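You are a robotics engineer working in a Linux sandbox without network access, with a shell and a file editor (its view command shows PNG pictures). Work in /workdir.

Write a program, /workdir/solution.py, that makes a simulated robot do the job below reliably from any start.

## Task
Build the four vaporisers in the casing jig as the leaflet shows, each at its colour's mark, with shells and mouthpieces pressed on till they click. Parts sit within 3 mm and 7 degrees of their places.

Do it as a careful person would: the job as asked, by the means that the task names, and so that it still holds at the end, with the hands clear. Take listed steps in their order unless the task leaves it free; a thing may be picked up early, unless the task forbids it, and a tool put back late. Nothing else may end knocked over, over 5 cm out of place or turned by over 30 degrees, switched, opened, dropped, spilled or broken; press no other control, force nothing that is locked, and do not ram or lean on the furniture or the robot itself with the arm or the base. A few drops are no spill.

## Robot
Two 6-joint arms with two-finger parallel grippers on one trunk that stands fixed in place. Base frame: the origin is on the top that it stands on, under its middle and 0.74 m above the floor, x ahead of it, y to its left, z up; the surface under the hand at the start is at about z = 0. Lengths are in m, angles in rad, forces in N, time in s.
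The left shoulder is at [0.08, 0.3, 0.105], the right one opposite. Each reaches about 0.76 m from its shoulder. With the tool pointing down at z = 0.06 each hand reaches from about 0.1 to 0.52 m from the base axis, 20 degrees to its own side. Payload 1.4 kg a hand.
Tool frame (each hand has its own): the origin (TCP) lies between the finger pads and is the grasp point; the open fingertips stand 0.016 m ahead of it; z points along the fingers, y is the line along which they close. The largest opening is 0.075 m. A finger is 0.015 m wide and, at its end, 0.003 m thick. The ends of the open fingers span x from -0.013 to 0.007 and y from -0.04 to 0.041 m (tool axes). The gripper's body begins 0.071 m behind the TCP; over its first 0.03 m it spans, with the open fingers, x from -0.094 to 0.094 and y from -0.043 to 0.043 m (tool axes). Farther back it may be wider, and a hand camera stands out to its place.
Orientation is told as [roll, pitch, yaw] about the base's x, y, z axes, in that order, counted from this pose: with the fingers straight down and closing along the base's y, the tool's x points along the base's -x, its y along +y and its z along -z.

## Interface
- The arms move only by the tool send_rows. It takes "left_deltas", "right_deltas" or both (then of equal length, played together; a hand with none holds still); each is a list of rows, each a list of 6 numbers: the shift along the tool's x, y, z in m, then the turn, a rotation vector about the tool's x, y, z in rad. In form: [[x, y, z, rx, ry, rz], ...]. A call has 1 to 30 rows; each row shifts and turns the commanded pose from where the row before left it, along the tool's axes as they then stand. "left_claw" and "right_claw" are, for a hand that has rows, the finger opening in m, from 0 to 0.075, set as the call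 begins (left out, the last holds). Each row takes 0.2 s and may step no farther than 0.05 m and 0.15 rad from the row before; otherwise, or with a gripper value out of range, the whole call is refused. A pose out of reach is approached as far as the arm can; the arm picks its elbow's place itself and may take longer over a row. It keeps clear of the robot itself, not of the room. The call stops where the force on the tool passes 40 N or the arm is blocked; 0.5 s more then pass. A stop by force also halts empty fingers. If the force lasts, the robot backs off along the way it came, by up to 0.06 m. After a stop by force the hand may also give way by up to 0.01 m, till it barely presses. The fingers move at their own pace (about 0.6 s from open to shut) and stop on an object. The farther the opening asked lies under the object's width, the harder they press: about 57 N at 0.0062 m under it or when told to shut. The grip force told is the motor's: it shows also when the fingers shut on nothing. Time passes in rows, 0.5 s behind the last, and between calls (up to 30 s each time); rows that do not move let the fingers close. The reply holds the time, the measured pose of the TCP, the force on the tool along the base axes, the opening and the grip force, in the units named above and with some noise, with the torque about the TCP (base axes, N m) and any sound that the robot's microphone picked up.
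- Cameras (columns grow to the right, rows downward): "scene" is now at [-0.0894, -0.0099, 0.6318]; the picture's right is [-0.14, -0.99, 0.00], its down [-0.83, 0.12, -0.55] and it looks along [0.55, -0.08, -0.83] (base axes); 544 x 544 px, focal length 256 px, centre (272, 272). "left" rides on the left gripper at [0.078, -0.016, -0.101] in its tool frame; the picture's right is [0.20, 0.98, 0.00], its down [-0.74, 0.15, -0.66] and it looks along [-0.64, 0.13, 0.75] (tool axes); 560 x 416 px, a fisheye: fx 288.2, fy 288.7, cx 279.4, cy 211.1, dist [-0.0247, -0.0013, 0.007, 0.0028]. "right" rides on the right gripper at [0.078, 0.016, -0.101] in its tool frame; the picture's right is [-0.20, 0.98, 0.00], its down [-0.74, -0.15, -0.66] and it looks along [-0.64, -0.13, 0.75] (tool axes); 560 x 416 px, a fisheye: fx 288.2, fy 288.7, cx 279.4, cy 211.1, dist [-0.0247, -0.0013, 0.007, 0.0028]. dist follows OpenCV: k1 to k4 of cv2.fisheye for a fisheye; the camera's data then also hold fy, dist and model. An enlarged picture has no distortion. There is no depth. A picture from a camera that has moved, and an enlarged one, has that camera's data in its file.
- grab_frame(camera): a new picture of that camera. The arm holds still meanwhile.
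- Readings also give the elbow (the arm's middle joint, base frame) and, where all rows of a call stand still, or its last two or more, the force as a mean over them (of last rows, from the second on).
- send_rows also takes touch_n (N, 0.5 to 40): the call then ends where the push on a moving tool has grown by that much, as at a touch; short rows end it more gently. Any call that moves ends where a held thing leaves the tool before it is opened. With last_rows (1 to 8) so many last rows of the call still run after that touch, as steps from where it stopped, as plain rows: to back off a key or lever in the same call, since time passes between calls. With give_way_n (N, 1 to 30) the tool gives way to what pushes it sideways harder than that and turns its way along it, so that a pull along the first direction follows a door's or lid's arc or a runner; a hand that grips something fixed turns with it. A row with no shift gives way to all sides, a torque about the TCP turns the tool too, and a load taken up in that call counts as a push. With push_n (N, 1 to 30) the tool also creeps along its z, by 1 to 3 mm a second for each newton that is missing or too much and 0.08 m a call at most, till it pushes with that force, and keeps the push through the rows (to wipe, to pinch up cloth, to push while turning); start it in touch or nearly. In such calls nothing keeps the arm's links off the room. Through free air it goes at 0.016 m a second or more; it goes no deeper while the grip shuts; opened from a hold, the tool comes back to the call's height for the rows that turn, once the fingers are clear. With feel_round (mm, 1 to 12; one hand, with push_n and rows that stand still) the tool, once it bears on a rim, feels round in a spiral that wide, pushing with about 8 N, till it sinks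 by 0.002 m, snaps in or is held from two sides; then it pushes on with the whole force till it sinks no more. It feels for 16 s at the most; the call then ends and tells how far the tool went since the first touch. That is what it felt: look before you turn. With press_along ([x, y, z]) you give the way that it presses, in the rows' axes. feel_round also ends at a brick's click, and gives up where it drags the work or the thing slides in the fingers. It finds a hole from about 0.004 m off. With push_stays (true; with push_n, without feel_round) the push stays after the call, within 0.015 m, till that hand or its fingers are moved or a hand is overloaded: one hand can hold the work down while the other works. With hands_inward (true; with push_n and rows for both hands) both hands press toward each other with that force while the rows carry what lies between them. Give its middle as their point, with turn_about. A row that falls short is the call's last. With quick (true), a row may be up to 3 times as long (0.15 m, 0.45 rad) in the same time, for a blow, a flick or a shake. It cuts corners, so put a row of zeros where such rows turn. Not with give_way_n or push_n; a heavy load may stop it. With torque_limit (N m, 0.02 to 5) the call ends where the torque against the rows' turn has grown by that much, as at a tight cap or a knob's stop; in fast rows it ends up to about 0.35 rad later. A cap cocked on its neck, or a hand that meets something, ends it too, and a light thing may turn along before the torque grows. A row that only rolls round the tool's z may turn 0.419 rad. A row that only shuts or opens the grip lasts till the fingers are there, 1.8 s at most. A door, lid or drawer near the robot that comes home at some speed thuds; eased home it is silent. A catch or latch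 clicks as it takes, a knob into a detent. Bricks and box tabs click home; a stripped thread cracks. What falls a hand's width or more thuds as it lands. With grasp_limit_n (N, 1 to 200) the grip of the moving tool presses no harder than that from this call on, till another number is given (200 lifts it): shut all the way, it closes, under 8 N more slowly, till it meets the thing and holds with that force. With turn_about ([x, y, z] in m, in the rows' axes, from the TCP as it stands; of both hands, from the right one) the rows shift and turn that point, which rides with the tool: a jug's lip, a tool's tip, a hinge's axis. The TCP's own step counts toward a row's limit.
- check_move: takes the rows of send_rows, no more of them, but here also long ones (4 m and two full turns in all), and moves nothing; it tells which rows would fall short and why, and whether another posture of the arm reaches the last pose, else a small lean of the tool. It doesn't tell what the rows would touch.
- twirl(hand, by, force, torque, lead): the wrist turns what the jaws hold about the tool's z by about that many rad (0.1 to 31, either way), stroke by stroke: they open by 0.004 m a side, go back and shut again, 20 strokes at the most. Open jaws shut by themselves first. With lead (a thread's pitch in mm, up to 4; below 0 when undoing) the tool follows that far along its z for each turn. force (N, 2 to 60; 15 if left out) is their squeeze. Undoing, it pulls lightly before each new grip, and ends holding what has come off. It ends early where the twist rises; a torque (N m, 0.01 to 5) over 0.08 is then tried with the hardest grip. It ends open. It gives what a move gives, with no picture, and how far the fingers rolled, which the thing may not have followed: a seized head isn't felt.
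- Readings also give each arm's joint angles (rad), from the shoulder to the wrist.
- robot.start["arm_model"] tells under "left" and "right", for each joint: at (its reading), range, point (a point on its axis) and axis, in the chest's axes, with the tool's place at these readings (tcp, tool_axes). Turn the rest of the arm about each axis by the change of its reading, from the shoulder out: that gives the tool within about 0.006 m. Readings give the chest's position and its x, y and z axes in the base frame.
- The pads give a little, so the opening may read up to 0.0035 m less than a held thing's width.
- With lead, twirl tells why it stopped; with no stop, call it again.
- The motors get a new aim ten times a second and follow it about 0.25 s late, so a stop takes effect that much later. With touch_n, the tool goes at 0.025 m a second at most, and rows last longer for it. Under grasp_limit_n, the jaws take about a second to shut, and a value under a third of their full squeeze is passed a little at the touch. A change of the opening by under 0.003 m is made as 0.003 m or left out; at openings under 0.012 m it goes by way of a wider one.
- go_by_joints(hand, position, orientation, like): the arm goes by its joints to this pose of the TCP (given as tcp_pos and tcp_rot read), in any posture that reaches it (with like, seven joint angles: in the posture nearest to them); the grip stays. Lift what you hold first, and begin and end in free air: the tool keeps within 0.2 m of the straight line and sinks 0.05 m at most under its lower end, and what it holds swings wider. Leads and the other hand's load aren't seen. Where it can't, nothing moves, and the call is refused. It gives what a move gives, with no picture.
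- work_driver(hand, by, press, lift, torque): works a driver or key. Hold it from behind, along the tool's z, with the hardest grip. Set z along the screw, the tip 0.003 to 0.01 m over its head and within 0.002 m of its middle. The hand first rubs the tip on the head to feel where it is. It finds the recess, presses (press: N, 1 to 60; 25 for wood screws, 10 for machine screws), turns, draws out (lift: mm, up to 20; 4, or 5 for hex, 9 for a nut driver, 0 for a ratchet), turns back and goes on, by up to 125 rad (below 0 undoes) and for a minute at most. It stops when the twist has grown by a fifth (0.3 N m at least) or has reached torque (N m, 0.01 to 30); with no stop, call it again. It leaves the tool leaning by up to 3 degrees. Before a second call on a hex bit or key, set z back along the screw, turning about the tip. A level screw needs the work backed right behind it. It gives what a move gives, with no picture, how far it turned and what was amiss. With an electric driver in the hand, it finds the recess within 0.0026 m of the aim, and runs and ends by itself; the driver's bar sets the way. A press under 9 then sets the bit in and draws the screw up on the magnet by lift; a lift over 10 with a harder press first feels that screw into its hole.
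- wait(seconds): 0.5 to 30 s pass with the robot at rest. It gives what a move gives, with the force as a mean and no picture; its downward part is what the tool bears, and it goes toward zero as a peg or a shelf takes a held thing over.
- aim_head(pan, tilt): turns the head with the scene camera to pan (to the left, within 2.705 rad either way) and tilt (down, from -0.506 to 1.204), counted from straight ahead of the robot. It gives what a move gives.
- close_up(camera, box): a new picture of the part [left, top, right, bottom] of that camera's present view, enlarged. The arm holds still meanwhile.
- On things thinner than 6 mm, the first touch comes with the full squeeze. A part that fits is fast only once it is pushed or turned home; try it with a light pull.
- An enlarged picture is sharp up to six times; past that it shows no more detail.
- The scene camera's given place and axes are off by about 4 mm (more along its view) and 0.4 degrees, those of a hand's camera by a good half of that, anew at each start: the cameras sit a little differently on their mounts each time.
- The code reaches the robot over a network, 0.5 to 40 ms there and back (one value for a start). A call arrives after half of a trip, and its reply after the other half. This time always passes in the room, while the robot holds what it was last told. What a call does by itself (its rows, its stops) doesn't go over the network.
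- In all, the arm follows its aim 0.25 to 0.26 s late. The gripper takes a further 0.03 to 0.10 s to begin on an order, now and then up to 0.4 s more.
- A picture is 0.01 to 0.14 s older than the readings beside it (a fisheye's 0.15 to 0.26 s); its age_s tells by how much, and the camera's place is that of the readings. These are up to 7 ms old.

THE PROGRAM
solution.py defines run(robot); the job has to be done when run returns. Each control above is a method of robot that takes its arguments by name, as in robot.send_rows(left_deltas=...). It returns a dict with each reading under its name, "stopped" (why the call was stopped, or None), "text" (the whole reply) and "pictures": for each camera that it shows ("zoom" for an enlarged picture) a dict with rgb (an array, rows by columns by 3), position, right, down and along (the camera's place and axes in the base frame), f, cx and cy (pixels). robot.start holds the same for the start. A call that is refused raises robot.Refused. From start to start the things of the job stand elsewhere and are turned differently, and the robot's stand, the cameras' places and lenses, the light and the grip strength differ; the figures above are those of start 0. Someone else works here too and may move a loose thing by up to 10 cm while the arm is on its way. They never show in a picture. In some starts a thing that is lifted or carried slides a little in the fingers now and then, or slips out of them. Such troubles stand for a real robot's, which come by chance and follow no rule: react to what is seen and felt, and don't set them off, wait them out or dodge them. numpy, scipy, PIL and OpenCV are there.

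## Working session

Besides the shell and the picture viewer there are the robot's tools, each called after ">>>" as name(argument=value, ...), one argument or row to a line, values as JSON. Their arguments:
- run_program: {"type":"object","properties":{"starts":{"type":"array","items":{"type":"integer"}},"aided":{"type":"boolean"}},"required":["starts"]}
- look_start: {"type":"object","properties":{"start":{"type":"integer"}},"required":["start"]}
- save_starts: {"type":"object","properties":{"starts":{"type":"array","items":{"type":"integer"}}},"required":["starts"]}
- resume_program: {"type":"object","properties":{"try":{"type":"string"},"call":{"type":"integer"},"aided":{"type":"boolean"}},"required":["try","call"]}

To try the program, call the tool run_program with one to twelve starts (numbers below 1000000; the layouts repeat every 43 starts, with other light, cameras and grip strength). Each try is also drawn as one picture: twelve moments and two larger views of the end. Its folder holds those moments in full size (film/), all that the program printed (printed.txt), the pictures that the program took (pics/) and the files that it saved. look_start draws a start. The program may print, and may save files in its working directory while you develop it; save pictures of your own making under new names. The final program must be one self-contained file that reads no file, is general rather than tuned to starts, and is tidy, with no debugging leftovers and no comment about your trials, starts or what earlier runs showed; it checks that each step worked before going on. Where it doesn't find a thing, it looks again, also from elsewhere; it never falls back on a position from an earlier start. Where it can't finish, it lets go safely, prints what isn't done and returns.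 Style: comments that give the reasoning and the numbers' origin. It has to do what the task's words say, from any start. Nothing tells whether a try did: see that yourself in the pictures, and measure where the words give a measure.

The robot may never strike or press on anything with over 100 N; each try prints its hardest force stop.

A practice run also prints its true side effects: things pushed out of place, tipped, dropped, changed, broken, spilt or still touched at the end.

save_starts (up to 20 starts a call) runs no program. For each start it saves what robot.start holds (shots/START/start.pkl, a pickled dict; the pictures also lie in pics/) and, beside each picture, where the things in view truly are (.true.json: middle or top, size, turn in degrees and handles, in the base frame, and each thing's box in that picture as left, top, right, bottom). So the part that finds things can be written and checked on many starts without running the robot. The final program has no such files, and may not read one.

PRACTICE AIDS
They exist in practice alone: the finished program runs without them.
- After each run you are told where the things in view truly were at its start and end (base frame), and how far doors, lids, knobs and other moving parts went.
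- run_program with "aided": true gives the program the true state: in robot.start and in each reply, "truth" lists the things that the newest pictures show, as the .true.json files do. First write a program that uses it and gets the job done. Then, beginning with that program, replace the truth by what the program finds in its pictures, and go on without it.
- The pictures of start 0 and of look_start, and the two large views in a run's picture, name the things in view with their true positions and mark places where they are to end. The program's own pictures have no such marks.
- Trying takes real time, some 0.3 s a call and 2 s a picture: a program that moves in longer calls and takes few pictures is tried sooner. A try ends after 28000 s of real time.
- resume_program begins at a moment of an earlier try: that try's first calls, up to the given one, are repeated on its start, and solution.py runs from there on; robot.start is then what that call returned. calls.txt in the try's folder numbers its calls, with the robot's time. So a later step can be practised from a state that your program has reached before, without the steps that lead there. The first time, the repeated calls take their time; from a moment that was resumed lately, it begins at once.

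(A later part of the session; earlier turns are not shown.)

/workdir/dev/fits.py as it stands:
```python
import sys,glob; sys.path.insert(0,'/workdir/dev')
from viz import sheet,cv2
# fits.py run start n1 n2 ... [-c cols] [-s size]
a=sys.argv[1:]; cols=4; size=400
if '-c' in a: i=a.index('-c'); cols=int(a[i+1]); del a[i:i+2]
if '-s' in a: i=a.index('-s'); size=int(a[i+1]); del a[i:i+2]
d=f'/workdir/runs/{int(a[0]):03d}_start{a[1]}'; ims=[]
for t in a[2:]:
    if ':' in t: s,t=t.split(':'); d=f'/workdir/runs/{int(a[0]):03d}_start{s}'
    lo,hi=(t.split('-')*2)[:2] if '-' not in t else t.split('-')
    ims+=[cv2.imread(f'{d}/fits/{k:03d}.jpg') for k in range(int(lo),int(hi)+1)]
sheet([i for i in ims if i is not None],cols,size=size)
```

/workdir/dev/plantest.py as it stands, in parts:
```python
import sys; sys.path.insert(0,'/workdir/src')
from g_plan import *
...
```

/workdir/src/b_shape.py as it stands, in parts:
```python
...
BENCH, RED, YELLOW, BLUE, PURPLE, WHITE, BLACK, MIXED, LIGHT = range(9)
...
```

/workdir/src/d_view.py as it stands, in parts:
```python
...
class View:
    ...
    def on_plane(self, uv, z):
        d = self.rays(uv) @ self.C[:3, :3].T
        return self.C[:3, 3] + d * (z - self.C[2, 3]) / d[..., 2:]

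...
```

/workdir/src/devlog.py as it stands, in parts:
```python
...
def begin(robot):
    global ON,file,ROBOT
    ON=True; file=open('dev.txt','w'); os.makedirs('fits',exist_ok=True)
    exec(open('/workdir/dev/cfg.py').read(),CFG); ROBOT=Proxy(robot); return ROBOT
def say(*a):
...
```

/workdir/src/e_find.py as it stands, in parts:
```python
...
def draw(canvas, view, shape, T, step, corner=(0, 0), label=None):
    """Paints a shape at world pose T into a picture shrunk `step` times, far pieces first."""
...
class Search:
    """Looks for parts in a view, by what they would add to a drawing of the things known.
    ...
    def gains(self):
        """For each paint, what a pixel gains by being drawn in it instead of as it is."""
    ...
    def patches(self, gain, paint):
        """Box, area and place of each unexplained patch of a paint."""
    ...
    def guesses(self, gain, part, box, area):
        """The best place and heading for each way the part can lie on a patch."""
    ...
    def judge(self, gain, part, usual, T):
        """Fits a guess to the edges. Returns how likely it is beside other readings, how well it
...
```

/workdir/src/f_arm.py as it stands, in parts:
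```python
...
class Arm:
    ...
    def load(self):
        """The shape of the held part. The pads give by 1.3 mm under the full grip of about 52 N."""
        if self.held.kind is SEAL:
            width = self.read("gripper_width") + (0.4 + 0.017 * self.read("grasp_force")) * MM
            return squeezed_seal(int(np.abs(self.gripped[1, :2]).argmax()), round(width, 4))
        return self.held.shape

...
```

>>> run_program(
  starts=[0,1,2,3],
  aided=true,
)

```text
start 0: the program ran to its end; ended at 1304 s after 921 calls; force stops 0; side effects: none; picture: runs/018_start0/film.png
truly, at the start (base frame, m): red end cap middle [0.228, 0.257, 0.009], turned -19.0 degrees; padded core middle [0.332, 0.035, 0.028], turned -4.0 degrees; top seal middle [0.137, 0.041, 0.007], turned 33.0 degrees; yellow end cap middle [0.429, 0.241, 0.009], turned -80.0 degrees; padded core middle [0.496, -0.335, 0.04], turned 162.0 degrees; top seal middle [0.155, -0.162, 0.007], turned -119.0 degrees; blue end cap middle [0.142, -0.107, 0.009], turned -76.0 degrees; top seal middle [0.435, -0.059, 0.007], turned 117.0 degrees; purple end cap middle [0.085, -0.011, 0.009], turned 29.0 degrees; padded core middle [0.072, -0.095, 0.04], turned -180.0 degrees; top seal middle [0.153, -0.255, 0.007], turned 76.0 degrees; red shell middle [0.366, 0.114, 0.012], turned -145.0 degrees; red mouthpiece middle [0.375, -0.23, 0.01], turned 26.0 degrees; yellow shell middle [0.195, 0.197, 0.037], turned -115.0 degrees; yellow mouthpiece middle [0.33, -0.293, 0.01], turned -97.0 degrees; blue shell middle [0.195, 0.12, 0.012], turned -9.0 degrees
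truly, at the end (base frame, m): padded core middle [0.253, -0.153, 0.049], turned -89.0 degrees; top seal middle [0.254, -0.029, 0.087], turned 89.0 degrees; yellow end cap middle [0.253, -0.029, 0.015], turned -90.0 degrees; top seal middle [0.253, 0.034, 0.087], turned -89.0 degrees; blue end cap middle [0.253, -0.091, 0.015], turned -90.0 degrees; padded core middle [0.253, -0.091, 0.049], turned -90.0 degrees; purple end cap middle [0.253, -0.153, 0.015], turned 90.0 degrees; padded core middle [0.254, -0.029, 0.049], turned -90.0 degrees; top seal middle [0.253, -0.153, 0.087], turned 91.0 degrees; red shell middle [0.253, 0.033, 0.053], turned 91.0 degrees; red mouthpiece middle [0.253, 0.033, 0.1], turned 92.0 degrees; yellow shell middle [0.253, -0.029, 0.053], turned -90.0 degrees; yellow mouthpiece middle [0.253, -0.029, 0.1], turned 89.0 degrees; blue shell middle [0.253, -0.091, 0.053], turned 90.0 degrees; blue mouthpiece middle [0.253, -0.091, 0.1], turned 90.0 degrees; purple shell middle [0.253, -0.153, 0.053], turned -89.0 degrees
Looking again: the right arm stopped on its way: out of reach.
Looking again: no free way for the right arm.
All four vaporisers are built.

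start 1: the program ran to its end; ended at 1378 s after 947 calls; force stops 0; side effects: none; picture: runs/018_start1/film.png
truly, at the start (base frame, m): red end cap middle [0.127, 0.029, 0.009], turned 62.0 degrees; padded core middle [0.384, 0.042, 0.028], turned -2.0 degrees; top seal middle [0.195, -0.313, 0.007], turned 148.0 degrees; yellow end cap middle [0.156, 0.184, 0.009], turned 72.0 degrees; padded core middle [0.399, 0.148, 0.04], turned -153.0 degrees; top seal middle [0.186, -0.061, 0.007], turned 150.0 degrees; blue end cap middle [0.157, 0.293, 0.009], turned -152.0 degrees; padded core middle [0.191, -0.017, 0.04], turned 10.0 degrees; top seal middle [0.173, -0.214, 0.007], turned -124.0 degrees; purple end cap middle [0.454, 0.17, 0.009], turned 128.0 degrees; padded core middle [0.456, -0.188, 0.04], turned -118.0 degrees; top seal middle [0.127, -0.069, 0.007], turned -155.0 degrees; red shell middle [0.476, -0.039, 0.012], turned 4.0 degrees; red mouthpiece middle [0.473, -0.131, 0.01], turned 96.0 degrees; yellow shell middle [0.393, 0.275, 0.012], turned -42.0 degrees; yellow mouthpiece middle [0.405, -0.362, 0.01], turned -108.0 degrees
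truly, at the end (base frame, m): red end cap middle [0.303, 0.083, 0.015], turned 90.0 degrees; padded core middle [0.303, -0.103, 0.049], turned -89.0 degrees; yellow end cap middle [0.303, 0.021, 0.015], turned 90.0 degrees; padded core middle [0.303, -0.041, 0.049], turned -91.0 degrees; top seal middle [0.303, 0.084, 0.087], turned 92.0 degrees; blue end cap middle [0.303, -0.041, 0.015], turned 89.0 degrees; padded core middle [0.303, 0.084, 0.049], turned -90.0 degrees; purple end cap middle [0.303, -0.103, 0.015], turned 90.0 degrees; padded core middle [0.303, 0.022, 0.049], turned -90.0 degrees; top seal middle [0.303, 0.021, 0.087], turned -90.0 degrees; red shell middle [0.303, 0.083, 0.053], turned 90.0 degrees; red mouthpiece middle [0.303, 0.083, 0.1], turned 91.0 degrees; yellow shell middle [0.303, 0.021, 0.053], turned 90.0 degrees; yellow mouthpiece middle [0.303, 0.021, 0.1], turned 90.0 degrees; blue shell middle [0.303, -0.041, 0.053], turned -91.0 degrees; blue mouthpiece middle [0.303, -0.041, 0.1], turned -92.0 degrees
Looking again: the fingers missed the blue end cap.
Looking again: the left arm stopped on its way: out of reach.
Looking again: the fingers missed the blue end cap.
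Looking again: the red shell is not where it was seen.
Looking again: no shell that is still needed can be found.
Looking again: the purple mouthpiece is not where it was seen.
All four vaporisers are built.

start 2: the program ran to its end; ended at 1500 s after 1074 calls; force stops 2, the hardest at 40 N; side effects: none; picture: runs/018_start2/film.png
truly, at the start (base frame, m): red end cap middle [0.435, 0.343, 0.009], turned -72.0 degrees; padded core middle [0.222, 0.175, 0.04], turned -59.0 degrees; top seal middle [0.357, 0.058, 0.007], turned 40.0 degrees; yellow end cap middle [0.174, 0.008, 0.009], turned -172.0 degrees; padded core middle [0.368, -0.003, 0.04], turned -170.0 degrees; top seal middle [0.401, -0.339, 0.007], turned 2.0 degrees; blue end cap middle [0.354, 0.126, 0.009], turned 145.0 degrees; padded core middle [0.435, 0.224, 0.04], turned -36.0 degrees; top seal middle [0.112, -0.008, 0.007], turned -121.0 degrees; purple end cap middle [0.206, 0.089, 0.009], turned 119.0 degrees; padded core middle [0.263, 0.085, 0.046], turned 105.0 degrees; top seal middle [0.15, -0.272, 0.007], turned -105.0 degrees; red shell middle [0.476, 0.147, 0.037], turned -116.0 degrees; red mouthpiece middle [0.413, -0.15, 0.01], turned 117.0 degrees; yellow shell middle [0.185, 0.252, 0.012], turned -143.0 degrees; yellow mouthpiece middle [0.322, -0.195, 0.01], turned -74.0 degrees
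truly, at the end (base frame, m): padded core middle [0.303, 0.133, 0.049], turned -90.0 degrees; top seal middle [0.303, 0.071, 0.087], turned -89.0 degrees; yellow end cap middle [0.303, 0.071, 0.015], turned -91.0 degrees; padded core middle [0.303, 0.008, 0.049], turned -90.0 degrees; blue end cap middle [0.303, 0.009, 0.015], turned 90.0 degrees; padded core middle [0.303, 0.071, 0.049], turned -91.0 degrees; top seal middle [0.303, 0.133, 0.087], turned -88.0 degrees; purple end cap middle [0.303, -0.053, 0.015], turned 90.0 degrees; padded core middle [0.303, -0.053, 0.049], turned -90.0 degrees; red shell middle [0.303, 0.133, 0.053], turned -89.0 degrees; red mouthpiece middle [0.303, 0.133, 0.1], turned -89.0 degrees; yellow shell middle [0.303, 0.071, 0.053], turned 90.0 degrees; yellow mouthpiece middle [0.303, 0.071, 0.1], turned -90.0 degrees; blue shell middle [0.303, 0.009, 0.053], turned 90.0 degrees; blue mouthpiece middle [0.303, 0.009, 0.1], turned -91.0 degrees; purple shell middle [0.303, -0.053, 0.053], turned 90.0 degrees
Looking again: the red end cap slipped out of the left hand.
Looking again: the blue shell slipped out of the right hand.
Looking again: no free way for the right arm.
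All four vaporisers are built.

start 3: the program ran to its end; ended at 1481 s after 1029 calls; force stops 0; side effects: none; picture: runs/018_start3/film.png
truly, at the start (base frame, m): red end cap middle [0.242, 0.093, 0.009], turned -170.0 degrees; padded core middle [0.368, -0.067, 0.04], turned 11.0 degrees; top seal middle [0.474, -0.571, 0.007], turned 142.0 degrees; yellow end cap middle [0.356, -0.221, 0.009], turned -128.0 degrees; padded core middle [0.531, -0.452, 0.04], turned 55.0 degrees; blue end cap middle [0.473, 0.044, 0.009], turned -82.0 degrees; padded core middle [0.379, -0.308, 0.021], turned -71.0 degrees; top seal middle [0.187, -0.231, 0.007], turned -100.0 degrees; purple end cap middle [0.072, 0.077, 0.009], turned -153.0 degrees; padded core middle [0.242, -0.228, 0.04], turned -95.0 degrees; top seal middle [0.168, -0.141, 0.007], turned -164.0 degrees; red shell middle [0.453, -0.041, 0.012], turned -156.0 degrees; red mouthpiece middle [0.301, -0.438, 0.01], turned -110.0 degrees; yellow shell middle [0.353, 0.094, 0.012], turned 22.0 degrees; yellow mouthpiece middle [0.446, -0.383, 0.015], turned -124.0 degrees; blue shell middle [0.231, -0.021, 0.012], turned 26.0 degrees
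truly, at the end (base frame, m): red end cap middle [0.303, -0.117, 0.015], turned -91.0 degrees; padded core middle [0.303, -0.18, 0.049], turned -90.0 degrees; top seal middle [0.303, -0.179, 0.087], turned -92.0 degrees; yellow end cap middle [0.303, -0.179, 0.015], turned -90.0 degrees; padded core middle [0.303, -0.241, 0.049], turned -91.0 degrees; blue end cap middle [0.303, -0.241, 0.015], turned 90.0 degrees; padded core middle [0.303, -0.303, 0.049], turned -91.0 degrees; top seal middle [0.304, -0.241, 0.087], turned 89.0 degrees; purple end cap middle [0.303, -0.303, 0.015], turned -91.0 degrees; padded core middle [0.303, -0.117, 0.049], turned -90.0 degrees; top seal middle [0.303, -0.117, 0.087], turned -90.0 degrees; red shell middle [0.303, -0.117, 0.053], turned 90.0 degrees; red mouthpiece middle [0.303, -0.117, 0.1], turned -91.0 degrees; yellow shell middle [0.303, -0.179, 0.053], turned -90.0 degrees; yellow mouthpiece middle [0.303, -0.179, 0.1], turned -90.0 degrees; blue shell middle [0.303, -0.241, 0.053], turned 89.0 degrees
Looking again: the blue end cap does not go home.
Looking again: the core is not where it was seen.
Looking again: no top seal that is still needed can be found.
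Looking again: no top seal that is still needed can be found.
Looking again: no top seal that is still needed can be found.
Looking again: no top seal that is still needed can be found.
Not done: purple from its top seal on.
```

View /workdir/runs/018_start3/film.png

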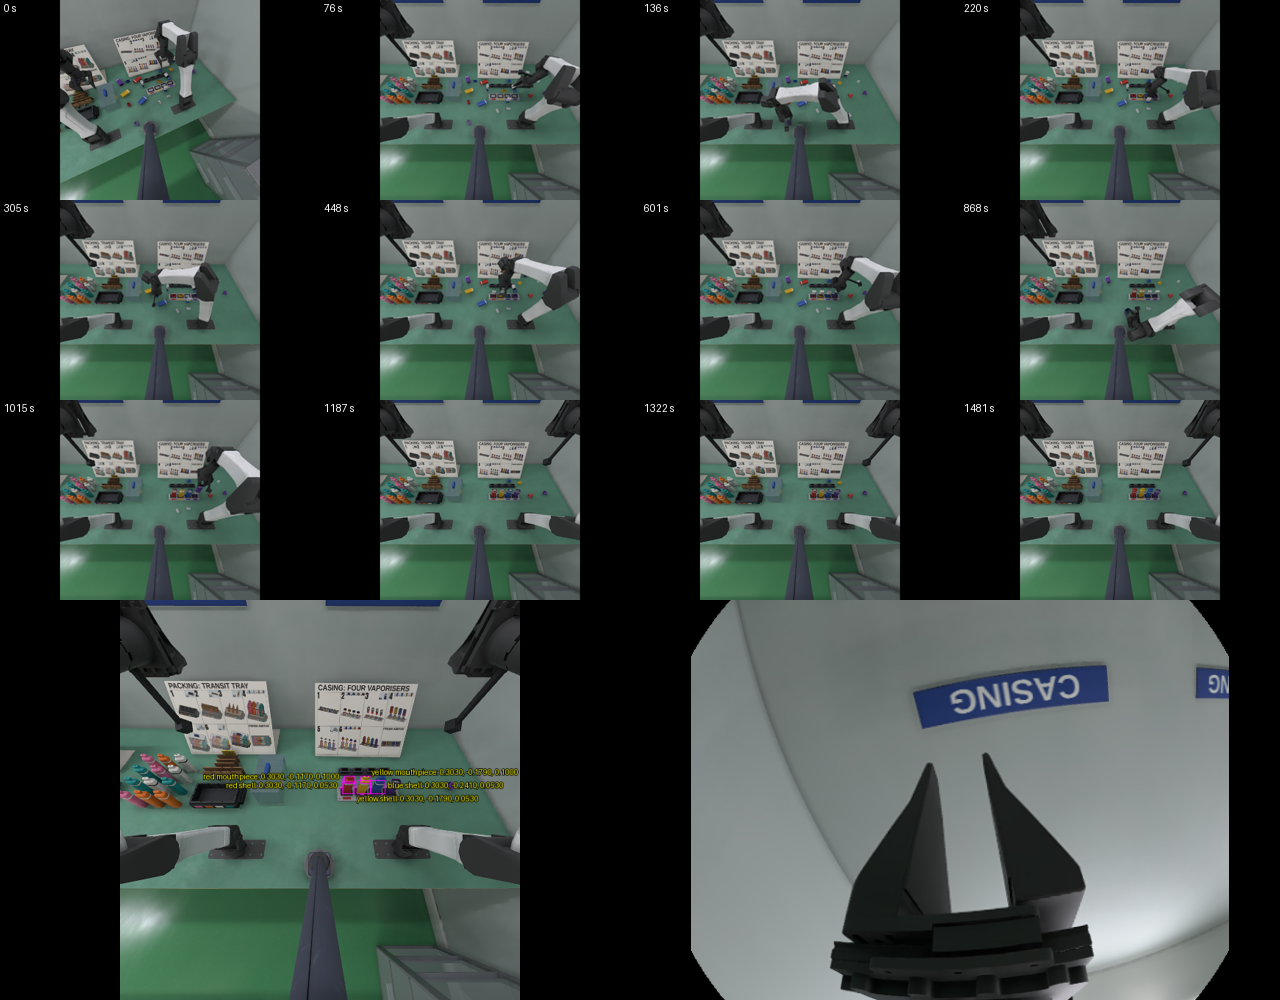

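```bash
cd /workdir; grep -E "MOVE|REPLAN|TROUBLE|doubt|scene;|   ! |found" runs/018_start3/dev.txt | cut -c1-170
```

```text
   7   56 found yellow shell [351.  96.  12.] tilt 90 
   7   56 found red shell [451. -38.  12.] tilt 91 
   7   56 found blue shell [229. -18.  12.] tilt 90 
   7   56 found purple shell [487. 117.  13.] tilt 91 
   7   56 found core [ 379. -306.   19.] tilt 70 
   7   56 found core [ 531. -449.   40.] tilt 1 
   7   56 found purple mouthpiece [ 329. -575.   10.] tilt 111 
   7   56 found red mouthpiece [ 299. -434.   10.] tilt 111 
   7   56 found yellow mouthpiece [ 445. -379.   16.] tilt 0 
   7   56 found core [367. -64.  40.] tilt 0 
   7   56 found yellow end cap [ 355. -218.    9.] tilt 0 
   7   56 found core [ 241. -225.   40.] tilt 0 
   7   56 found blue mouthpiece [ 470. -277.   16.] tilt 1 
   7   56 found red end cap [240.  95.   9.] tilt 0 
   7   56 found blue end cap [470.  47.   9.] tilt 0 
   7   56 found top seal [ 474. -569.    7.] tilt 1 
   7   56 found top seal [ 186. -229.    7.] tilt 1 
   7   56 found top seal [ 167. -138.    7.] tilt 0 
   7   57    #3 scene; missing ['purple end cap', 'top seal']
  91  169 found purple end cap [69. 82.  9.] tilt 2 
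  91  169    #18 scene; missing ['top seal']
  95  175    #19 scene; missing ['top seal']
  99  182    #20 scene; missing ['top seal']
 107  192    #21 scene; missing ['top seal']
 119  205    #22 scene; missing ['top seal']
 126  215    #23 scene; missing ['top seal']
 126  219 MOVE purple end cap right cost 0.1 width 24 height 8 lean 6 final
 154  268 MOVE yellow end cap right cost 0.2 width 24 height 8 lean 0 final
 179  313 MOVE red end cap right cost 0.5 width 24 height 8 lean 18 final
 204  357 MOVE blue end cap right cost 0.7 width 24 height 8 lean 24 final
 298  539 TROUBLE the blue end cap does not go home
 298  543 REPLAN blue end cap right cost 1.7 width 24 height 0 lean 24 via tilt 0 at [295.  25.]
 322  584    #51 scene; missing ['top seal']
 330  592    #52 scene; missing ['top seal']
 339  601    #53 scene; missing ['top seal']
 339  603 MOVE blue end cap right cost 0.2 width 38 height 8 lean 0 final
 376  656    #59 scene; missing ['top seal']
 382  662    #60 scene; missing ['top seal']
 391  671    #61 scene; missing ['top seal']
 391  678 MOVE core right cost 0.1 width 18 height 57 lean 12 final
 427  734 MOVE core right cost 0.4 width 32 height 57 lean 12 final
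 462  783 MOVE core right cost 0.5 width 32 height 57 lean 18 final
 470  793 MOVE core right cost 1.7 width 18 height 57 lean 18 final
 509  854 MOVE core right cost 3.6 width 32 height 63 lean 66 via tilt 0 at [ 385. -500.]
 534  896    #82 scene; missing ['core']
 534  896    #83 scene; missing ['core']
 534  896 TROUBLE the core is not where it was seen
 538  907 found core [ 388. -502.   40.] tilt 0 
 538  907    #84 scene; missing ['core', 'top seal']
 544  918    #85 scene; missing ['core', 'top seal']
 549  927    #86 scene; missing ['core', 'top seal']
 560  944    #87 scene; missing ['core', 'top seal']
 571  962    #88 scene; missing ['core', 'top seal']
 581  972 found core [ 387. -502.   40.] tilt 0 
 581  972    #89 scene; missing ['top seal']
 586  979    #90 scene; missing ['top seal']
 586  980 MOVE core right cost 0.0 width 18 height 57 lean 12 final
 621 1042    #96 scene; missing ['top seal']
 627 1049    #97 scene; missing ['top seal']
 635 1057    #98 scene; missing ['top seal']
 635 1066 MOVE yellow shell right cost 2.4 width 38 height 60 lean 48 via tilt 0 at [325.  -5.]
 656 1092 REPLAN yellow shell right cost 2.0 width 38 height 0 lean 39 via tilt 0 at [325.  -5.]
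 676 1131 MOVE yellow shell right cost 0.5 width 24 height 60 lean 12 final
 715 1194    ! heard: snap
 719 1209 MOVE red shell left cost 2.6 width 38 height 60 lean 48 via tilt 0 at [145. -50.]
 747 1246 REPLAN red shell left cost 2.0 width 38 height 0 lean 39 via tilt 0 at [295.  55.]
 768 1290 MOVE red shell right cost 0.3 width 24 height 60 lean 12 final
 813 1369    ! heard: snap
 817 1383 MOVE blue shell right cost 5.4 width 38 height 60 lean 84 via tilt 90 at [250.  32.]
 839 1427 MOVE blue shell right cost 2.9 width 38 height 60 lean 60 via tilt 0 at [145. -50.]
 873 1492 MOVE blue shell right cost 0.5 width 38 height 60 lean 12 final
 931 1596    ! heard: snap
 935 1608 MOVE purple shell left cost 5.4 width 38 height 60 lean 108 via tilt 90 at [352.  27.]
 943 1621 found purple shell [572. 119.  12.] tilt 90 
 943 1621    #137 scene; missing []
 943 1625 MOVE purple shell left cost 5.5 width 38 height 60 lean 120 via tilt 90 at [352.  27.]
 965 1665 MOVE purple shell right cost 2.5 width 38 height 60 lean 66 via tilt 0 at [370.  -5.]
 992 1703 MOVE purple shell right cost 0.5 width 38 height 60 lean 12 final
1038 1780    ! heard: snap
1045 1798    #154 scene; missing ['top seal']
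1052 1809    #155 scene; missing ['top seal']
1063 1822    #156 scene; missing ['top seal']
1073 1833    #157 scene; missing ['top seal']
1082 1844    #158 scene; missing ['top seal']
1092 1856    #159 scene; missing ['top seal']
1092 1860 MOVE top seal right cost 1.4 width 10 height 10 lean 6 final
1122 1915 MOVE top seal right cost 1.5 width 10 height 10 lean 12 final
1153 1972 MOVE top seal right cost 2.1 width 10 height 10 lean 6 final
1182 2025 TROUBLE no top seal that is still needed can be found
1187 2035    #175 scene; missing ['top seal']
1194 2043    #176 scene; missing ['top seal']
1200 2052    #177 scene; missing ['top seal']
1208 2061    #178 scene; missing ['top seal']
1210 2067    #179 scene; missing ['top seal']
1219 2076    #180 scene; missing ['top seal']
1226 2086    #181 scene; missing ['top seal']
1235 2094    #182 scene; missing ['top seal']
1235 2094 TROUBLE no top seal that is still needed can be found
1240 2104    #183 scene; missing ['top seal']
1245 2111    #184 scene; missing ['top seal']
1256 2120    #185 scene; missing ['top seal']
1264 2128    #186 scene; missing ['top seal']
1271 2135    #187 scene; missing ['top seal']
1277 2142    #188 scene; missing ['top seal']
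1277 2142 TROUBLE no top seal that is still needed can be found
1282 2151    #189 scene; missing ['top seal']
1288 2160    #190 scene; missing ['top seal']
1295 2168    #191 scene; missing ['top seal']
1304 2177    #192 scene; missing ['top seal']
1312 2187    #193 scene; missing ['top seal']
1317 2193    #194 scene; missing ['top seal']
1317 2193 TROUBLE no top seal that is still needed can be found
1322 2203    #195 scene; missing ['top seal']
1329 2213    #196 scene; missing ['top seal']
1340 2225    #197 scene; missing ['top seal']
1349 2236    #198 scene; missing ['top seal']
1349 2242 MOVE yellow mouthpiece right cost 0.2 width 10 height 26 lean 12 final
1379 2301    ! heard: snap
1383 2313 MOVE blue mouthpiece right cost 0.3 width 10 height 26 lean 12 final
1408 2363    ! heard: snap
1411 2375 MOVE red mouthpiece right cost 3.7 width 38 height 9 lean 60 via tilt 24 at [ 274. -504.]
1439 2420 MOVE red mouthpiece right cost 0.1 width 10 height 26 lean 12 final
1472 2490    ! heard: snap
1481 2507    #219 scene; missing ['top seal']
```

```bash
cd /workdir; export OMP_NUM_THREADS=1; python3 - <<'E'
import json,glob,pickle
seen=set()
for f in glob.glob('shots/3/pics/*.true.json')+glob.glob('runs/018_start3/pics/*.true.json'):
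    d=json.load(open(f)); d=d if isinstance(d,list) else d.get('things',d)
    for t in d:
        if 'seal' in t['name']: seen.add(tuple(round(x,2) for x in t['centre']))
print(seen)
for r in pickle.load(open('runs/004_start3/log.pkl','rb')):
    try:
        for t in r.get('truth') or []:
            if 'seal' in t['name']: seen.add(tuple(round(x,3) for x in t['centre']))
    except Exception as e: pass
print(seen)
E
python3 dev/fits.py 018 3 175 -c 1 -s 1250
```

```text
{(0.47, -0.57, 0.01), (0.19, -0.23, 0.01), (0.17, -0.14, 0.01)}
{(0.19, -0.23, 0.01), (0.17, -0.14, 0.01), (0.474, -0.571, 0.007), (0.47, -0.57, 0.01), (0.168, -0.141, 0.007), (0.187, -0.231, 0.007)}
```

View /tmp/m.png

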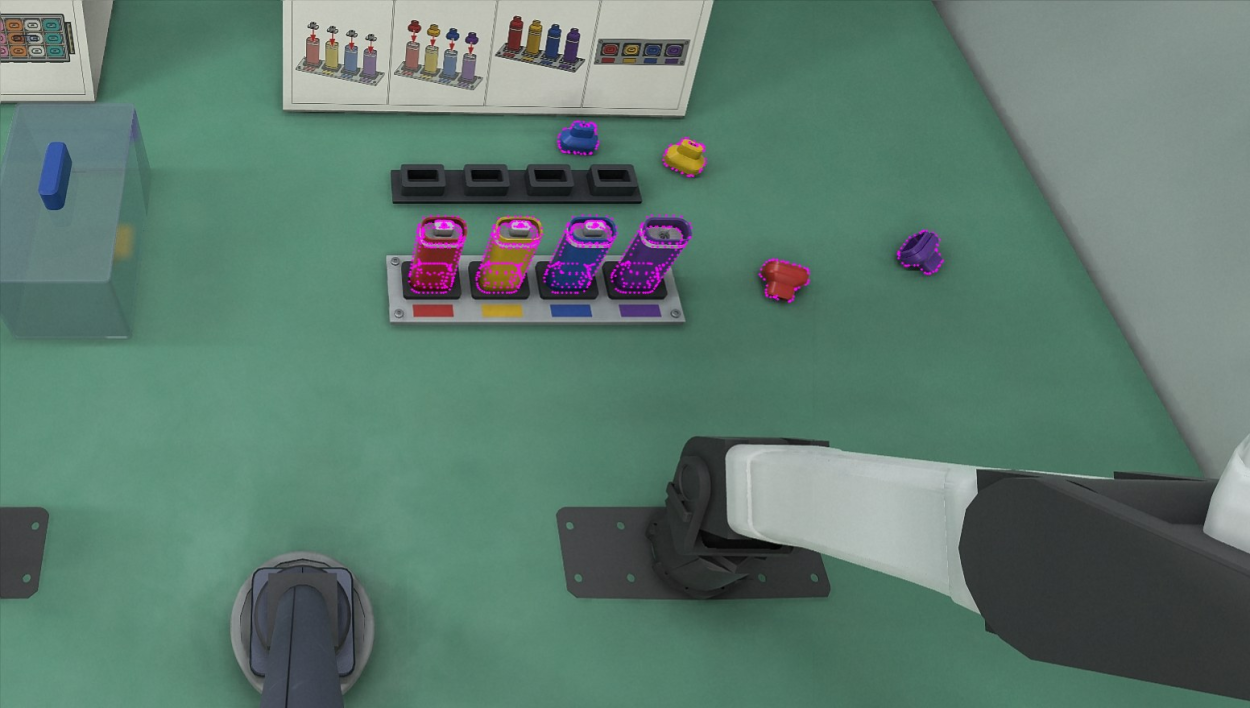

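```bash
cd /workdir; python3 dev/fits.py 018 3 154-159 176-181 -c 4 -s 400
```

```text
(no output)
```

View /tmp/m.png

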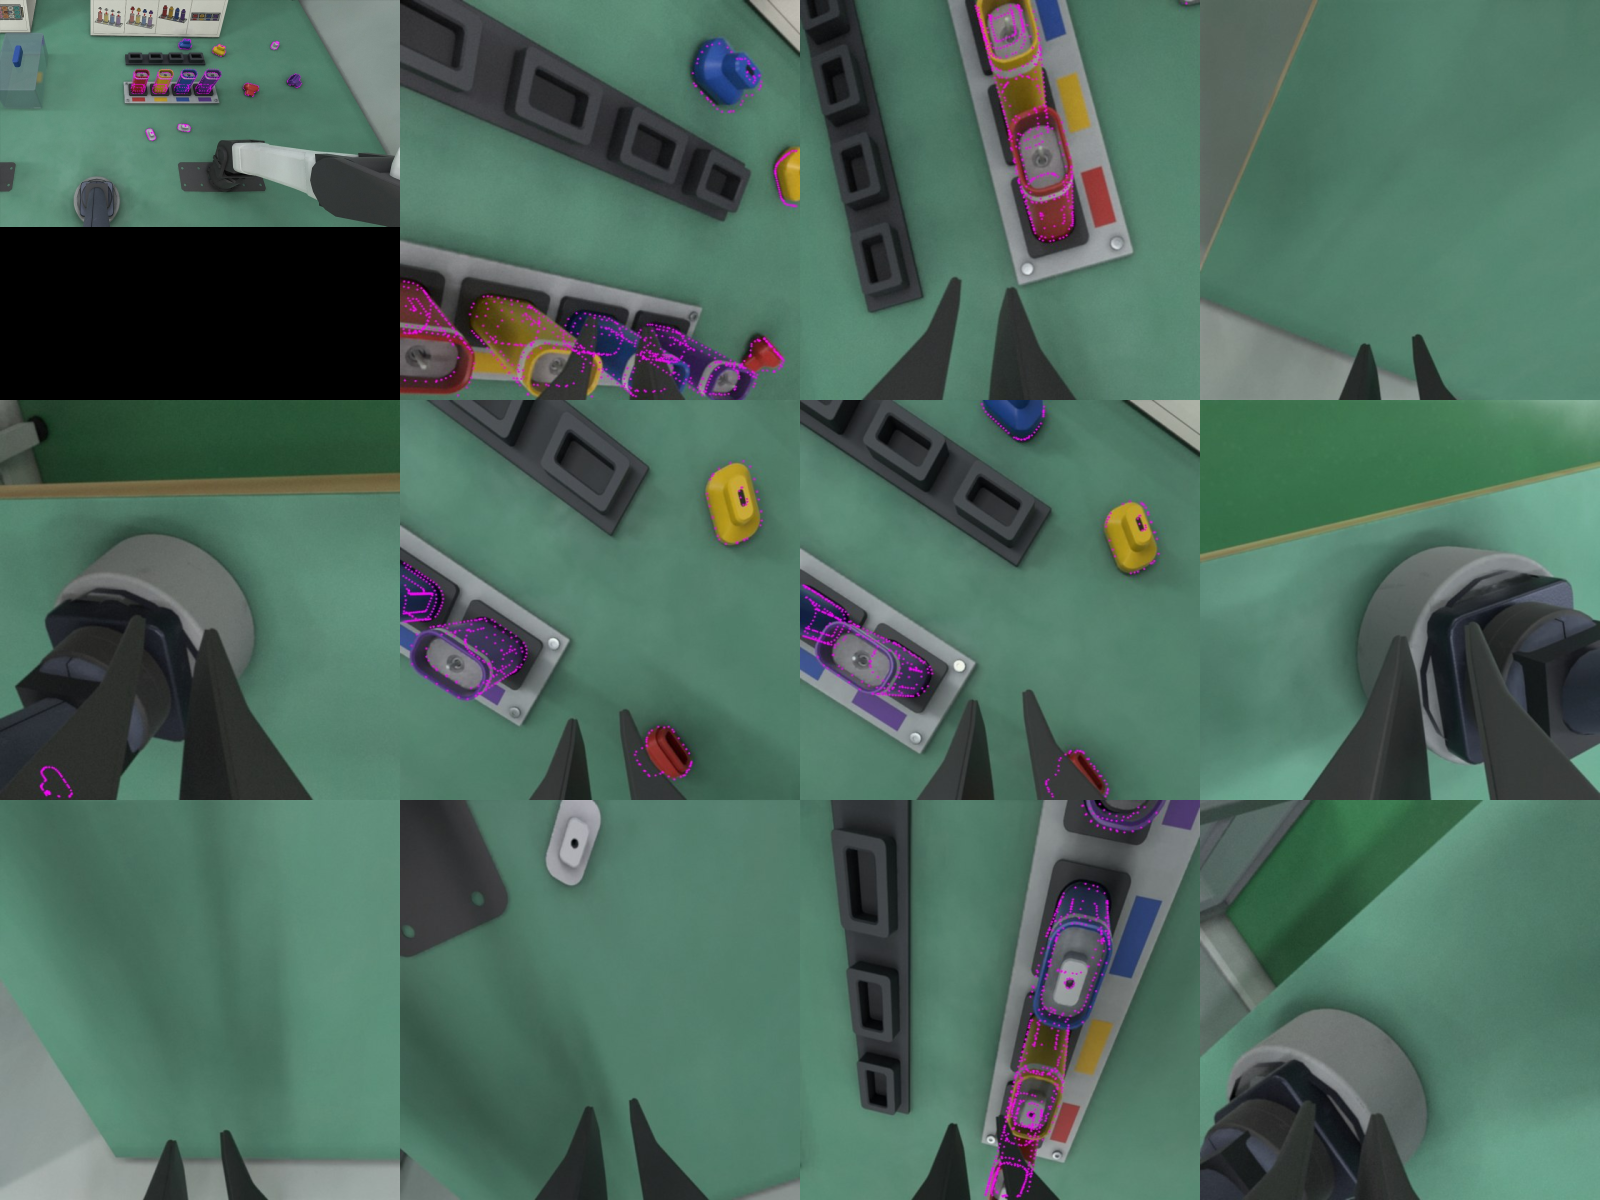

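```bash
cd /workdir; export OMP_NUM_THREADS=1; cat src/d_view.py; cat > /tmp/t.py <<'E'
import sys; sys.path[:0]=['/workdir/src','/workdir/dev']
import devlog as dev, glob
from j_job import *
cks=sorted(glob.glob('/workdir/runs/018_start3/ck*.pkl')); job=dev.load(cks[-1])[0]
tag,view,parts,screens=dev.load('/workdir/runs/018_start3/fits/179.pkl')
job.parts=parts
print(view.C[:3,3], view.on_plane(np.array([240.,60]),0.007), view.size)
S=Search(view, job.furniture[:3]+job.base[1:], screens, job.zone, 0.25)
S.parts=[p for p in parts if p.T is not None]
g=S.gains(); print(list(S.patches(g,WHITE)))
blind=np.zeros(g.shape[:2],'u1')
for t in screens:
    b=np.zeros(g.shape[:2],'u1'); draw(b,view,t.shape,t.T,S.step,label=1); print(t.name,b.mean())
p=[p for p in parts if p.T is None][0]
for box,area,_ in S.patches(g,WHITE):
    for gs in S.guesses(g,p,box,area): print(gs[0],area,S.judge(g,*gs[1:])[:2])
E
python3 /tmp/t.py
```

```text
from b_shape import *  # DEV


# ---------------------------------------------------------------------------
# Pictures, and the fit of a shape's pose to the edges in one.
# ---------------------------------------------------------------------------
BENCH_RGB = np.array([0.66, 1.0, 0.85])  # the green mat, in the light that makes white white


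def white_balance(rgb, otherwise=np.full(3, 1 / 120)):
    """Gains that bring the mat in this picture to BENCH_RGB; each camera has its own cast."""
    x = rgb.reshape(-1, 3).astype(float)
    r, g, b = x.T
    mat = (g > 1.2 * r) & (g > 1.02 * b) & (b > 1.05 * r) & (g > 40)
    return BENCH_RGB / np.median(x[mat], 0) if mat.mean() > 0.03 else otherwise


def paints_of(colour):
    """How much each balanced colour looks like each paint, from 0 to 1.

    Ratios of the channels hardly change in shade. As (log R/G, log B/G) the mat lies at
    (-0.4, -0.15), red at (1.1, -0.1), yellow at (0.2, -1.3), blue at (-0.55, 0.6), purple
    at (0.45, 0.85) and greys at 0; the ramps lie about halfway between.
    """
    logs = np.log(np.maximum(colour, 0) + np.float32(0.04))
    a, b = logs[..., 0] - logs[..., 1], logs[..., 2] - logs[..., 1]
    light = logs.max(-1)
    red = ramp(a - np.abs(b), 0.15, 0.45)
    yellow = ramp(-b - np.maximum(a, 0), 0.3, 0.6)
    blue = np.minimum(ramp(b - 0.3 * a, 0.22, 0.5), ramp(-a, 0.0, 0.2))
    purple = np.minimum(np.minimum(ramp(b, 0.18, 0.42), ramp(a, -0.1, 0.1)), ramp(b - 0.5 * a, 0, 0.2))
    rest = np.maximum(1 - red - yellow - blue - purple, 0)
    bench = rest * ramp(-a, 0.16, 0.32) * ramp(light, -1.3, -0.95)
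    grey = rest - bench
    return np.stack([bench, red, yellow, blue, purple, grey * ramp(light, -0.75, -0.4),
                     grey * ramp(-light, 0.1, 0.45), grey, light], -1)


def camera_pose(picture):
    u, _, v = np.linalg.svd(np.array([picture[k] for k in ("right", "down", "along")], float).T)
    return pose(u @ v, picture["position"])


class View:
    """A picture with its camera. `C` is the best guess of the camera's true pose."""

    def __init__(self, picture, gains, C=None):
        self.image = picture["rgb"].astype(np.float32) * gains.astype(np.float32)
        self.size = np.array(self.image.shape[1::-1])
        self.f = np.array([picture["f"], picture.get("fy", picture["f"])])
        self.centre = np.array([picture["cx"], picture["cy"]]) - 0.5  # pixels count from their corner
        self.dist = picture.get("dist")
        self.C = camera_pose(picture) if C is None else C
        self.maps = {}
        self.made_of = picture, gains  # DEV

    def project(self, P):
        """Pixels of points given in the camera's frame."""
        P = np.asarray(P)
        if self.dist is None:
            return P[..., :2] / np.maximum(P[..., 2:], 1e-3) * self.f + self.centre
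        r = np.linalg.norm(P[..., :2], axis=-1, keepdims=True) + 1e-12
        t = np.arctan2(r, P[..., 2:])
        t = t * np.polyval([*self.dist[::-1], 1], np.minimum(t, 1.2) ** 2)
        return P[..., :2] * t / r * self.f + self.centre

    def pixels(self, P):
        return self.project(apply(inv(self.C), P))

    def rays(self, uv):
        xy = (np.asarray(uv, float) - self.centre) / self.f
        if self.dist is not None:
            r = np.linalg.norm(xy, axis=-1, keepdims=True) + 1e-12
            t = r
            for _ in range(3):
                t = r / np.polyval([*self.dist[::-1], 1], np.minimum(t, 1.2) ** 2)
            xy = xy * np.tan(np.minimum(t, 1.5)) / r
        return unit(np.concatenate([xy, np.ones_like(xy[..., :1])], -1))

    def on_plane(self, uv, z):
        d = self.rays(uv) @ self.C[:3, :3].T
        return self.C[:3, 3] + d * (z - self.C[2, 3]) / d[..., 2:]

    def inside(self, uv, margin=0):
        return ((uv >= margin) & (uv <= self.size - 1 - margin)).all(-1)

    def sample(self, uv):
        return cv2.remap(self.image, uv.astype(np.float32), None, cv2.INTER_LINEAR,
                         borderMode=cv2.BORDER_REPLICATE)

    def paint_map(self, step):
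        """Paints of the picture shrunk `step` times."""
        if step not in self.maps:
            small = cv2.resize(self.image, None, fx=1 / step, fy=1 / step, interpolation=cv2.INTER_AREA)
            self.maps[step] = paints_of(small if step > 1 else cv2.GaussianBlur(small, (0, 0), 0.7))
        return self.maps[step]


class Outline:
    """The edge points of a shape at pose T (camera frame) that the picture should show.

    Two rays, just either side of each point, tell which paints meet there, and whether
    one of the `others` (shape, pose) hides it. `key` is the paint whose map should step
    down along the normal where `sign` is 1, up where it is -1. With `plain`, any change of
    colour counts too, though less, and edges that no paint tells (`sign` 0) are taken in.
    """

    def __init__(self, view, shape, T, others=(), most=260, plain=False):
        eye = inv(T)[:3, 3]
        sight = unit(eye - shape.points)
        f1, f2 = (shape.n1 * sight).sum(1), (shape.n2 * sight).sum(1)
        chosen = np.flatnonzero(shape.exact & ((f1 * f2 < 0) | ((f1 > 0) & (f2 > 0) & shape.crease)))
        P = apply(T, shape.points[chosen])
        chosen = chosen[view.inside(view.project(P), 4) & (P[:, 2] > 0.02)]
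        if len(chosen) > 2 * most:
            chosen = chosen[np.linspace(0, len(chosen) - 1, 2 * most).astype(int)]
        P = apply(T, shape.points[chosen])
        uv, depth = view.project(P), np.linalg.norm(P, axis=1)
        run = unit(view.project(P + 1e-4 * shape.tangents[chosen] @ T[:3, :3].T) - uv)
        normal = run[:, ::-1] * (1, -1)
        aside = np.maximum(1.5, 0.35 * MM * view.f[0] / depth)[:, None] * normal
        rays = view.rays(np.vstack([uv - aside, uv + aside]))
        own, piece = shape.hit(T, rays)
        paint = np.where(np.isinf(own), BENCH, shape.paints[piece])
        met, depths = own.copy(), np.tile(depth, 2)
        for other, pose_ in others:
            centre = apply(pose_, other.centre)
            near = np.flatnonzero(np.linalg.norm(np.cross(rays, centre), axis=1) < other.radius)
            if len(near):
                t, piece = other.hit(pose_, rays[near])
                closer = t < met[near]
                met[near[closer]], paint[near[closer]] = t[closer], other.paints[piece[closer]]
        in_front = (met < depths - 4 * MM).reshape(2, -1)
        hidden = in_front.all(0) | (in_front & (met < own).reshape(2, -1)).any(0)
        mine = np.isfinite(own).reshape(2, -1)
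        before, after = paint.reshape(2, -1)
        # The more telling paint is the key: a colour before the mat; black is told by lightness.
        rank = np.array([2, 3, 3, 3, 3, 1, 0, 0])
        first = rank[before] + 0.5 * mine[0] >= rank[after] + 0.5 * mine[1]
        key, sign = np.where(first, before, after), np.where(first, 1, -1)
        grey = rank[key] < 3
        key[grey & ((before == BLACK) | (after == BLACK))] = LIGHT
        sign[(before == after) | (grey & ((before == MIXED) | (after == MIXED)))] = 0
        keep = np.flatnonzero(~hidden & mine.any(0) & ((sign != 0) | plain))
        self.points, self.uv, self.normal = shape.points[chosen[keep]], uv[keep], normal[keep]
        self.key, self.sign = key[keep], sign[keep]
        self.view, self.plain = view, plain

    def __len__(self):
        return len(self.points)

    def move(self, T):
        self.uv = self.view.project(apply(T, self.points))

    def search(self, reach):
        """Offset (px) along each normal to the best edge within reach, and its strength."""
        w = 2 if reach < 5 else int(2 + reach / 5)
        s = np.arange(-reach - w - 1, reach + w + 2)
        line = self.uv[:, None] + s[None, :, None] * self.normal[:, None]
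        side = self.normal[:, None, ::-1] * (1, -1)
        colour = sum(self.view.sample(line + k * side) for k in (-1, 0, 1)) / 3
        n = np.arange(len(self))
        levels = np.dstack([paints_of(colour)[n, :, self.key], np.log(np.maximum(colour, 0) + 0.15)])
        total = np.cumsum(np.pad(levels, ((0, 0), (1, 0), (0, 0))), 1)
        at = np.arange(w + 1, len(s) - w - 1)
        steps = (total[:, at] - total[:, at - w] - total[:, at + w + 1] + total[:, at + 1]) / w
        step = np.tanh(1.2 * steps[..., 0] * (self.sign * np.where(self.key == LIGHT, 1.6, 1))[:, None])
        if self.plain:
            step = np.maximum(step, 0) + 0.5 * np.tanh(4 * np.abs(steps[..., 1:]).max(2))
        step *= self.view.inside(line[:, at], 1)
        best = (step * np.exp(-0.5 * (s[at] / (reach + 1.0)) ** 2)).argmax(1)
        strength, i = step[n, best], at[best]
        # The paint maps are not linear in a blurred edge; its true place is where the
        # colour itself changes fastest.
        window = colour[n[:, None], i[:, None] + np.arange(-3, 4)]
        change = np.diff(window, axis=1) @ unit(window[:, -1] - window[:, 0])[..., None]
        weight = np.maximum(change[..., 0] - 0.4 * change.max(1), 0) + 1e-9
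        return s[i] + weight @ np.arange(-2.5, 3) / weight.sum(1), strength

    def slide(self, reach, spread_px=None):
        """The shift of the whole outline (px) that suits the paint maps best, and how well."""
        step = int(np.clip(round(reach / 16), 1, 6))
        maps = self.view.paint_map(step)
        use = np.flatnonzero(self.sign)[::max(1, len(self) // 120)]
        k = np.arange(-(reach // step), reach // step + 1, dtype=np.int32)
        du, dv = (g.ravel() for g in np.meshgrid(k, k))
        score = 0
        for way in (-1, 1):
            u, v = np.round((self.uv[use] + 0.5) / step - 0.5 + way * 1.6 * self.normal[use]).astype(np.int32).T
            values = maps[np.clip(v[:, None] + dv, 0, maps.shape[0] - 1),
                          np.clip(u[:, None] + du, 0, maps.shape[1] - 1), self.key[use, None]]
            score = score - way * self.sign[use, None] * values
        score = np.clip(score, -1, 1).mean(0)
        best = (score - 0.05 * (du * du + dv * dv) * (step / reach) ** 2).argmax()
        return np.array([du[best], dv[best]]) * step, score[best]


class Fit:
    """Pose T of a shape in the camera's frame, from a guess with covariance `prior`.

    `support` is the share of its outline that is found on an edge and `sharpness` the share found
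    to within 0.3 mm; `info` is what the picture alone tells about the pose (inverse covariance),
    `count` the number of points in view, `evidence` how many more of them fit than would by chance.
    """

    def __init__(self, view, shape, guess, prior, others=(), slack=3 * MM, start=None, fine=True):
        self.args = view, shape, guess, prior, others, slack  # DEV
        self.T = guess.copy() if start is None else start.copy()
        self.support, self.sharpness, self.evidence, self.count = 0.0, 0.0, 0.0, 0
        self.info, most = np.zeros((6, 6)), 260 if fine else 120
        middle = apply(self.T, shape.centre)
        depth = norm(middle) if shape.radius < 0.06 else max(0.6 * norm(middle), 0.1)
        scale = view.f[0] / depth
        reach = int(np.clip(slack * scale, 3, 100))
        if reach > 14:
            outline = Outline(view, shape, self.T, others, most)
            if len(outline) < 12:
                return
            duv = outline.slide(reach)[0]
            uv = outline.uv.mean(0)
            distance = np.linalg.norm(apply(self.T, outline.points), axis=1).mean()
            self.T[:3, 3] += (view.rays(uv + duv) - view.rays(uv)) * distance
            reach = int(np.clip(reach / 3, 10, 20))
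        # Light and shade make an outline look some 0.2 mm larger or smaller all round, which
        # passes for a shift along the line of sight. That share is taken out again at the end.
        swell = np.r_[middle * 0.2 * MM / shape.radius, 0, 0, 0]
        belief = np.linalg.inv(prior + np.outer(swell, swell))
        reaches = [reach] * 2 + [r for r in (12, 8, 5) if r < reach] + [3] * (2 + fine)
        for k, reach in enumerate(reaches):
            plain = fine and k >= 2 and reach <= max(5, MM * scale)  # else any edge nearby would do
            if k % 2 == 0 or k == len(reaches) - 1 or plain > outline.plain:
                outline = Outline(view, shape, self.T, others, most, plain)
            if len(outline) < 12:
                if plain or not fine:
                    return
                continue
            outline.move(self.T)
            offset, strength = outline.search(reach)
            target = outline.uv + offset[:, None] * outline.normal
            found = ramp(strength, 0.18, 0.45)
            for width in (0.6, 0.35, 0.25):
                P = apply(self.T, outline.points)
                uv = view.project(P)
                slope = np.stack([((view.project(P + 1e-5 * e) - uv) * outline.normal).sum(1)
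                                  for e in np.eye(3)], 1) / 1e-5
                J = np.hstack([slope, np.cross(P - self.T[:3, 3], slope)])
                miss = ((target - uv) * outline.normal).sum(1)
                soft = max(reach * width, 0.2 * MM * scale)
                weight = found / (1 + (miss / soft) ** 2) ** 2
                # Neighbouring points share their errors: count them as 40 independent ones,
                # each off by the blur (0.35 px) and the model's own error (0.1 mm).
                weight *= min(1, 40 / len(miss)) / (0.35 ** 2 + (0.1 * MM * scale) ** 2 + 0.1 * (reach - 3))
                info, pull = (J.T * weight) @ J, (J.T * weight) @ miss
                self.T = nudge(self.T, np.linalg.solve(info + belief, pull + belief @ gap(self.T, guess)))
        self.T = nudge(self.T, -swell * (swell @ belief @ gap(guess, self.T)))
        self.info = info - np.outer(info @ swell, info @ swell) / (1 + swell @ info @ swell)
        self.count = len(outline)
        share = np.where(outline.sign == 0, 0.15, 1)  # a crease shows only in some lights
        self.support = float(np.average(found * (np.abs(miss) < max(1.5, 0.45 * MM * scale)), weights=share))
        self.sharpness = float(np.average(found * np.exp(-(miss / max(0.8, 0.3 * MM * scale)) ** 2), weights=share))
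        self.evidence = (self.sharpness - 0.2) * share.sum()
        self.outline, self.miss, self.found = outline, miss, found  # DEV


def best_fit(view, shape, guess, prior, others=(), slack=3 * MM, start=None):
    """A wide search can end on a neighbouring edge; then one that keeps nearer does better."""
    fit = Fit(view, shape, guess, prior, others, slack, start)
    for narrow in (2.2 * MM, 1 * MM):
        if fit.support < 0.85 and narrow < slack:
            fit = max(fit, Fit(view, shape, guess, prior, others, narrow, start), key=lambda f: f.evidence)
    return fit
[ 0.12 -0.36  0.22] [ 0.13 -0.38  0.01] [560 560]
[((np.int32(68), np.int32(0), np.int32(26), np.int32(40)), np.int32(755), array([ 0.13, -0.38,  0.02])), ((np.int32(0), np.int32(167), np.int32(27), np.int32(20)), np.int32(329), array([-0.07, -0.53,  0.02])), ((np.int32(158), np.int32(177), np.int32(29), np.int32(10)), np.int32(180), array([ 0.23, -0.72,  0.02]))]
pole 0.0
foot 0.0
upper arm 0.0
foot 0.0
upper arm 0.0
fingers 0.045697617890131256
725.4188842773438 755 (np.float64(10.819347721342147), np.float64(2.4326884211856967))
270.1668395996094 755 (np.float64(7.861986816873512), np.float64(0.9198704993946575))
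682.3255981445313 755 (np.float64(9.927570711340428), np.float64(2.115884783045194))
240.12167755126956 755 (np.float64(7.2220948564456355), np.float64(0.8283315610469264))
520.1404815673828 755 (np.float64(8.967989228939116), np.float64(1.5294391850084672))
422.7565521240235 755 (np.float64(8.402804307711873), np.float64(1.3276369281266327))
144.89959716796875 329 (np.float64(8.096333100449817), np.float64(1.123410003964556))
125.98146057128906 329 (-inf, 0.0)
158.52455413818362 329 (np.float64(7.974098803932426), np.float64(1.262977061916569))
128.25241180419923 329 (np.float64(7.756146887355358), np.float64(1.1543324546696758))
165.67168807983398 329 (-inf, 0.0)
136.50316848754883 329 (np.float64(8.074375966313884), np.float64(1.2729351784141862))
84.2689208984375 180 (-inf, 0.0)
65.95321655273438 180 (-inf, 0.0)
70.78546676635743 180 (-inf, 0.0)
57.564999160766604 180 (-inf, 0.0)
92.87342262268066 180 (-inf, 0.0)
74.68215332031251 180 (-inf, 0.0)
```

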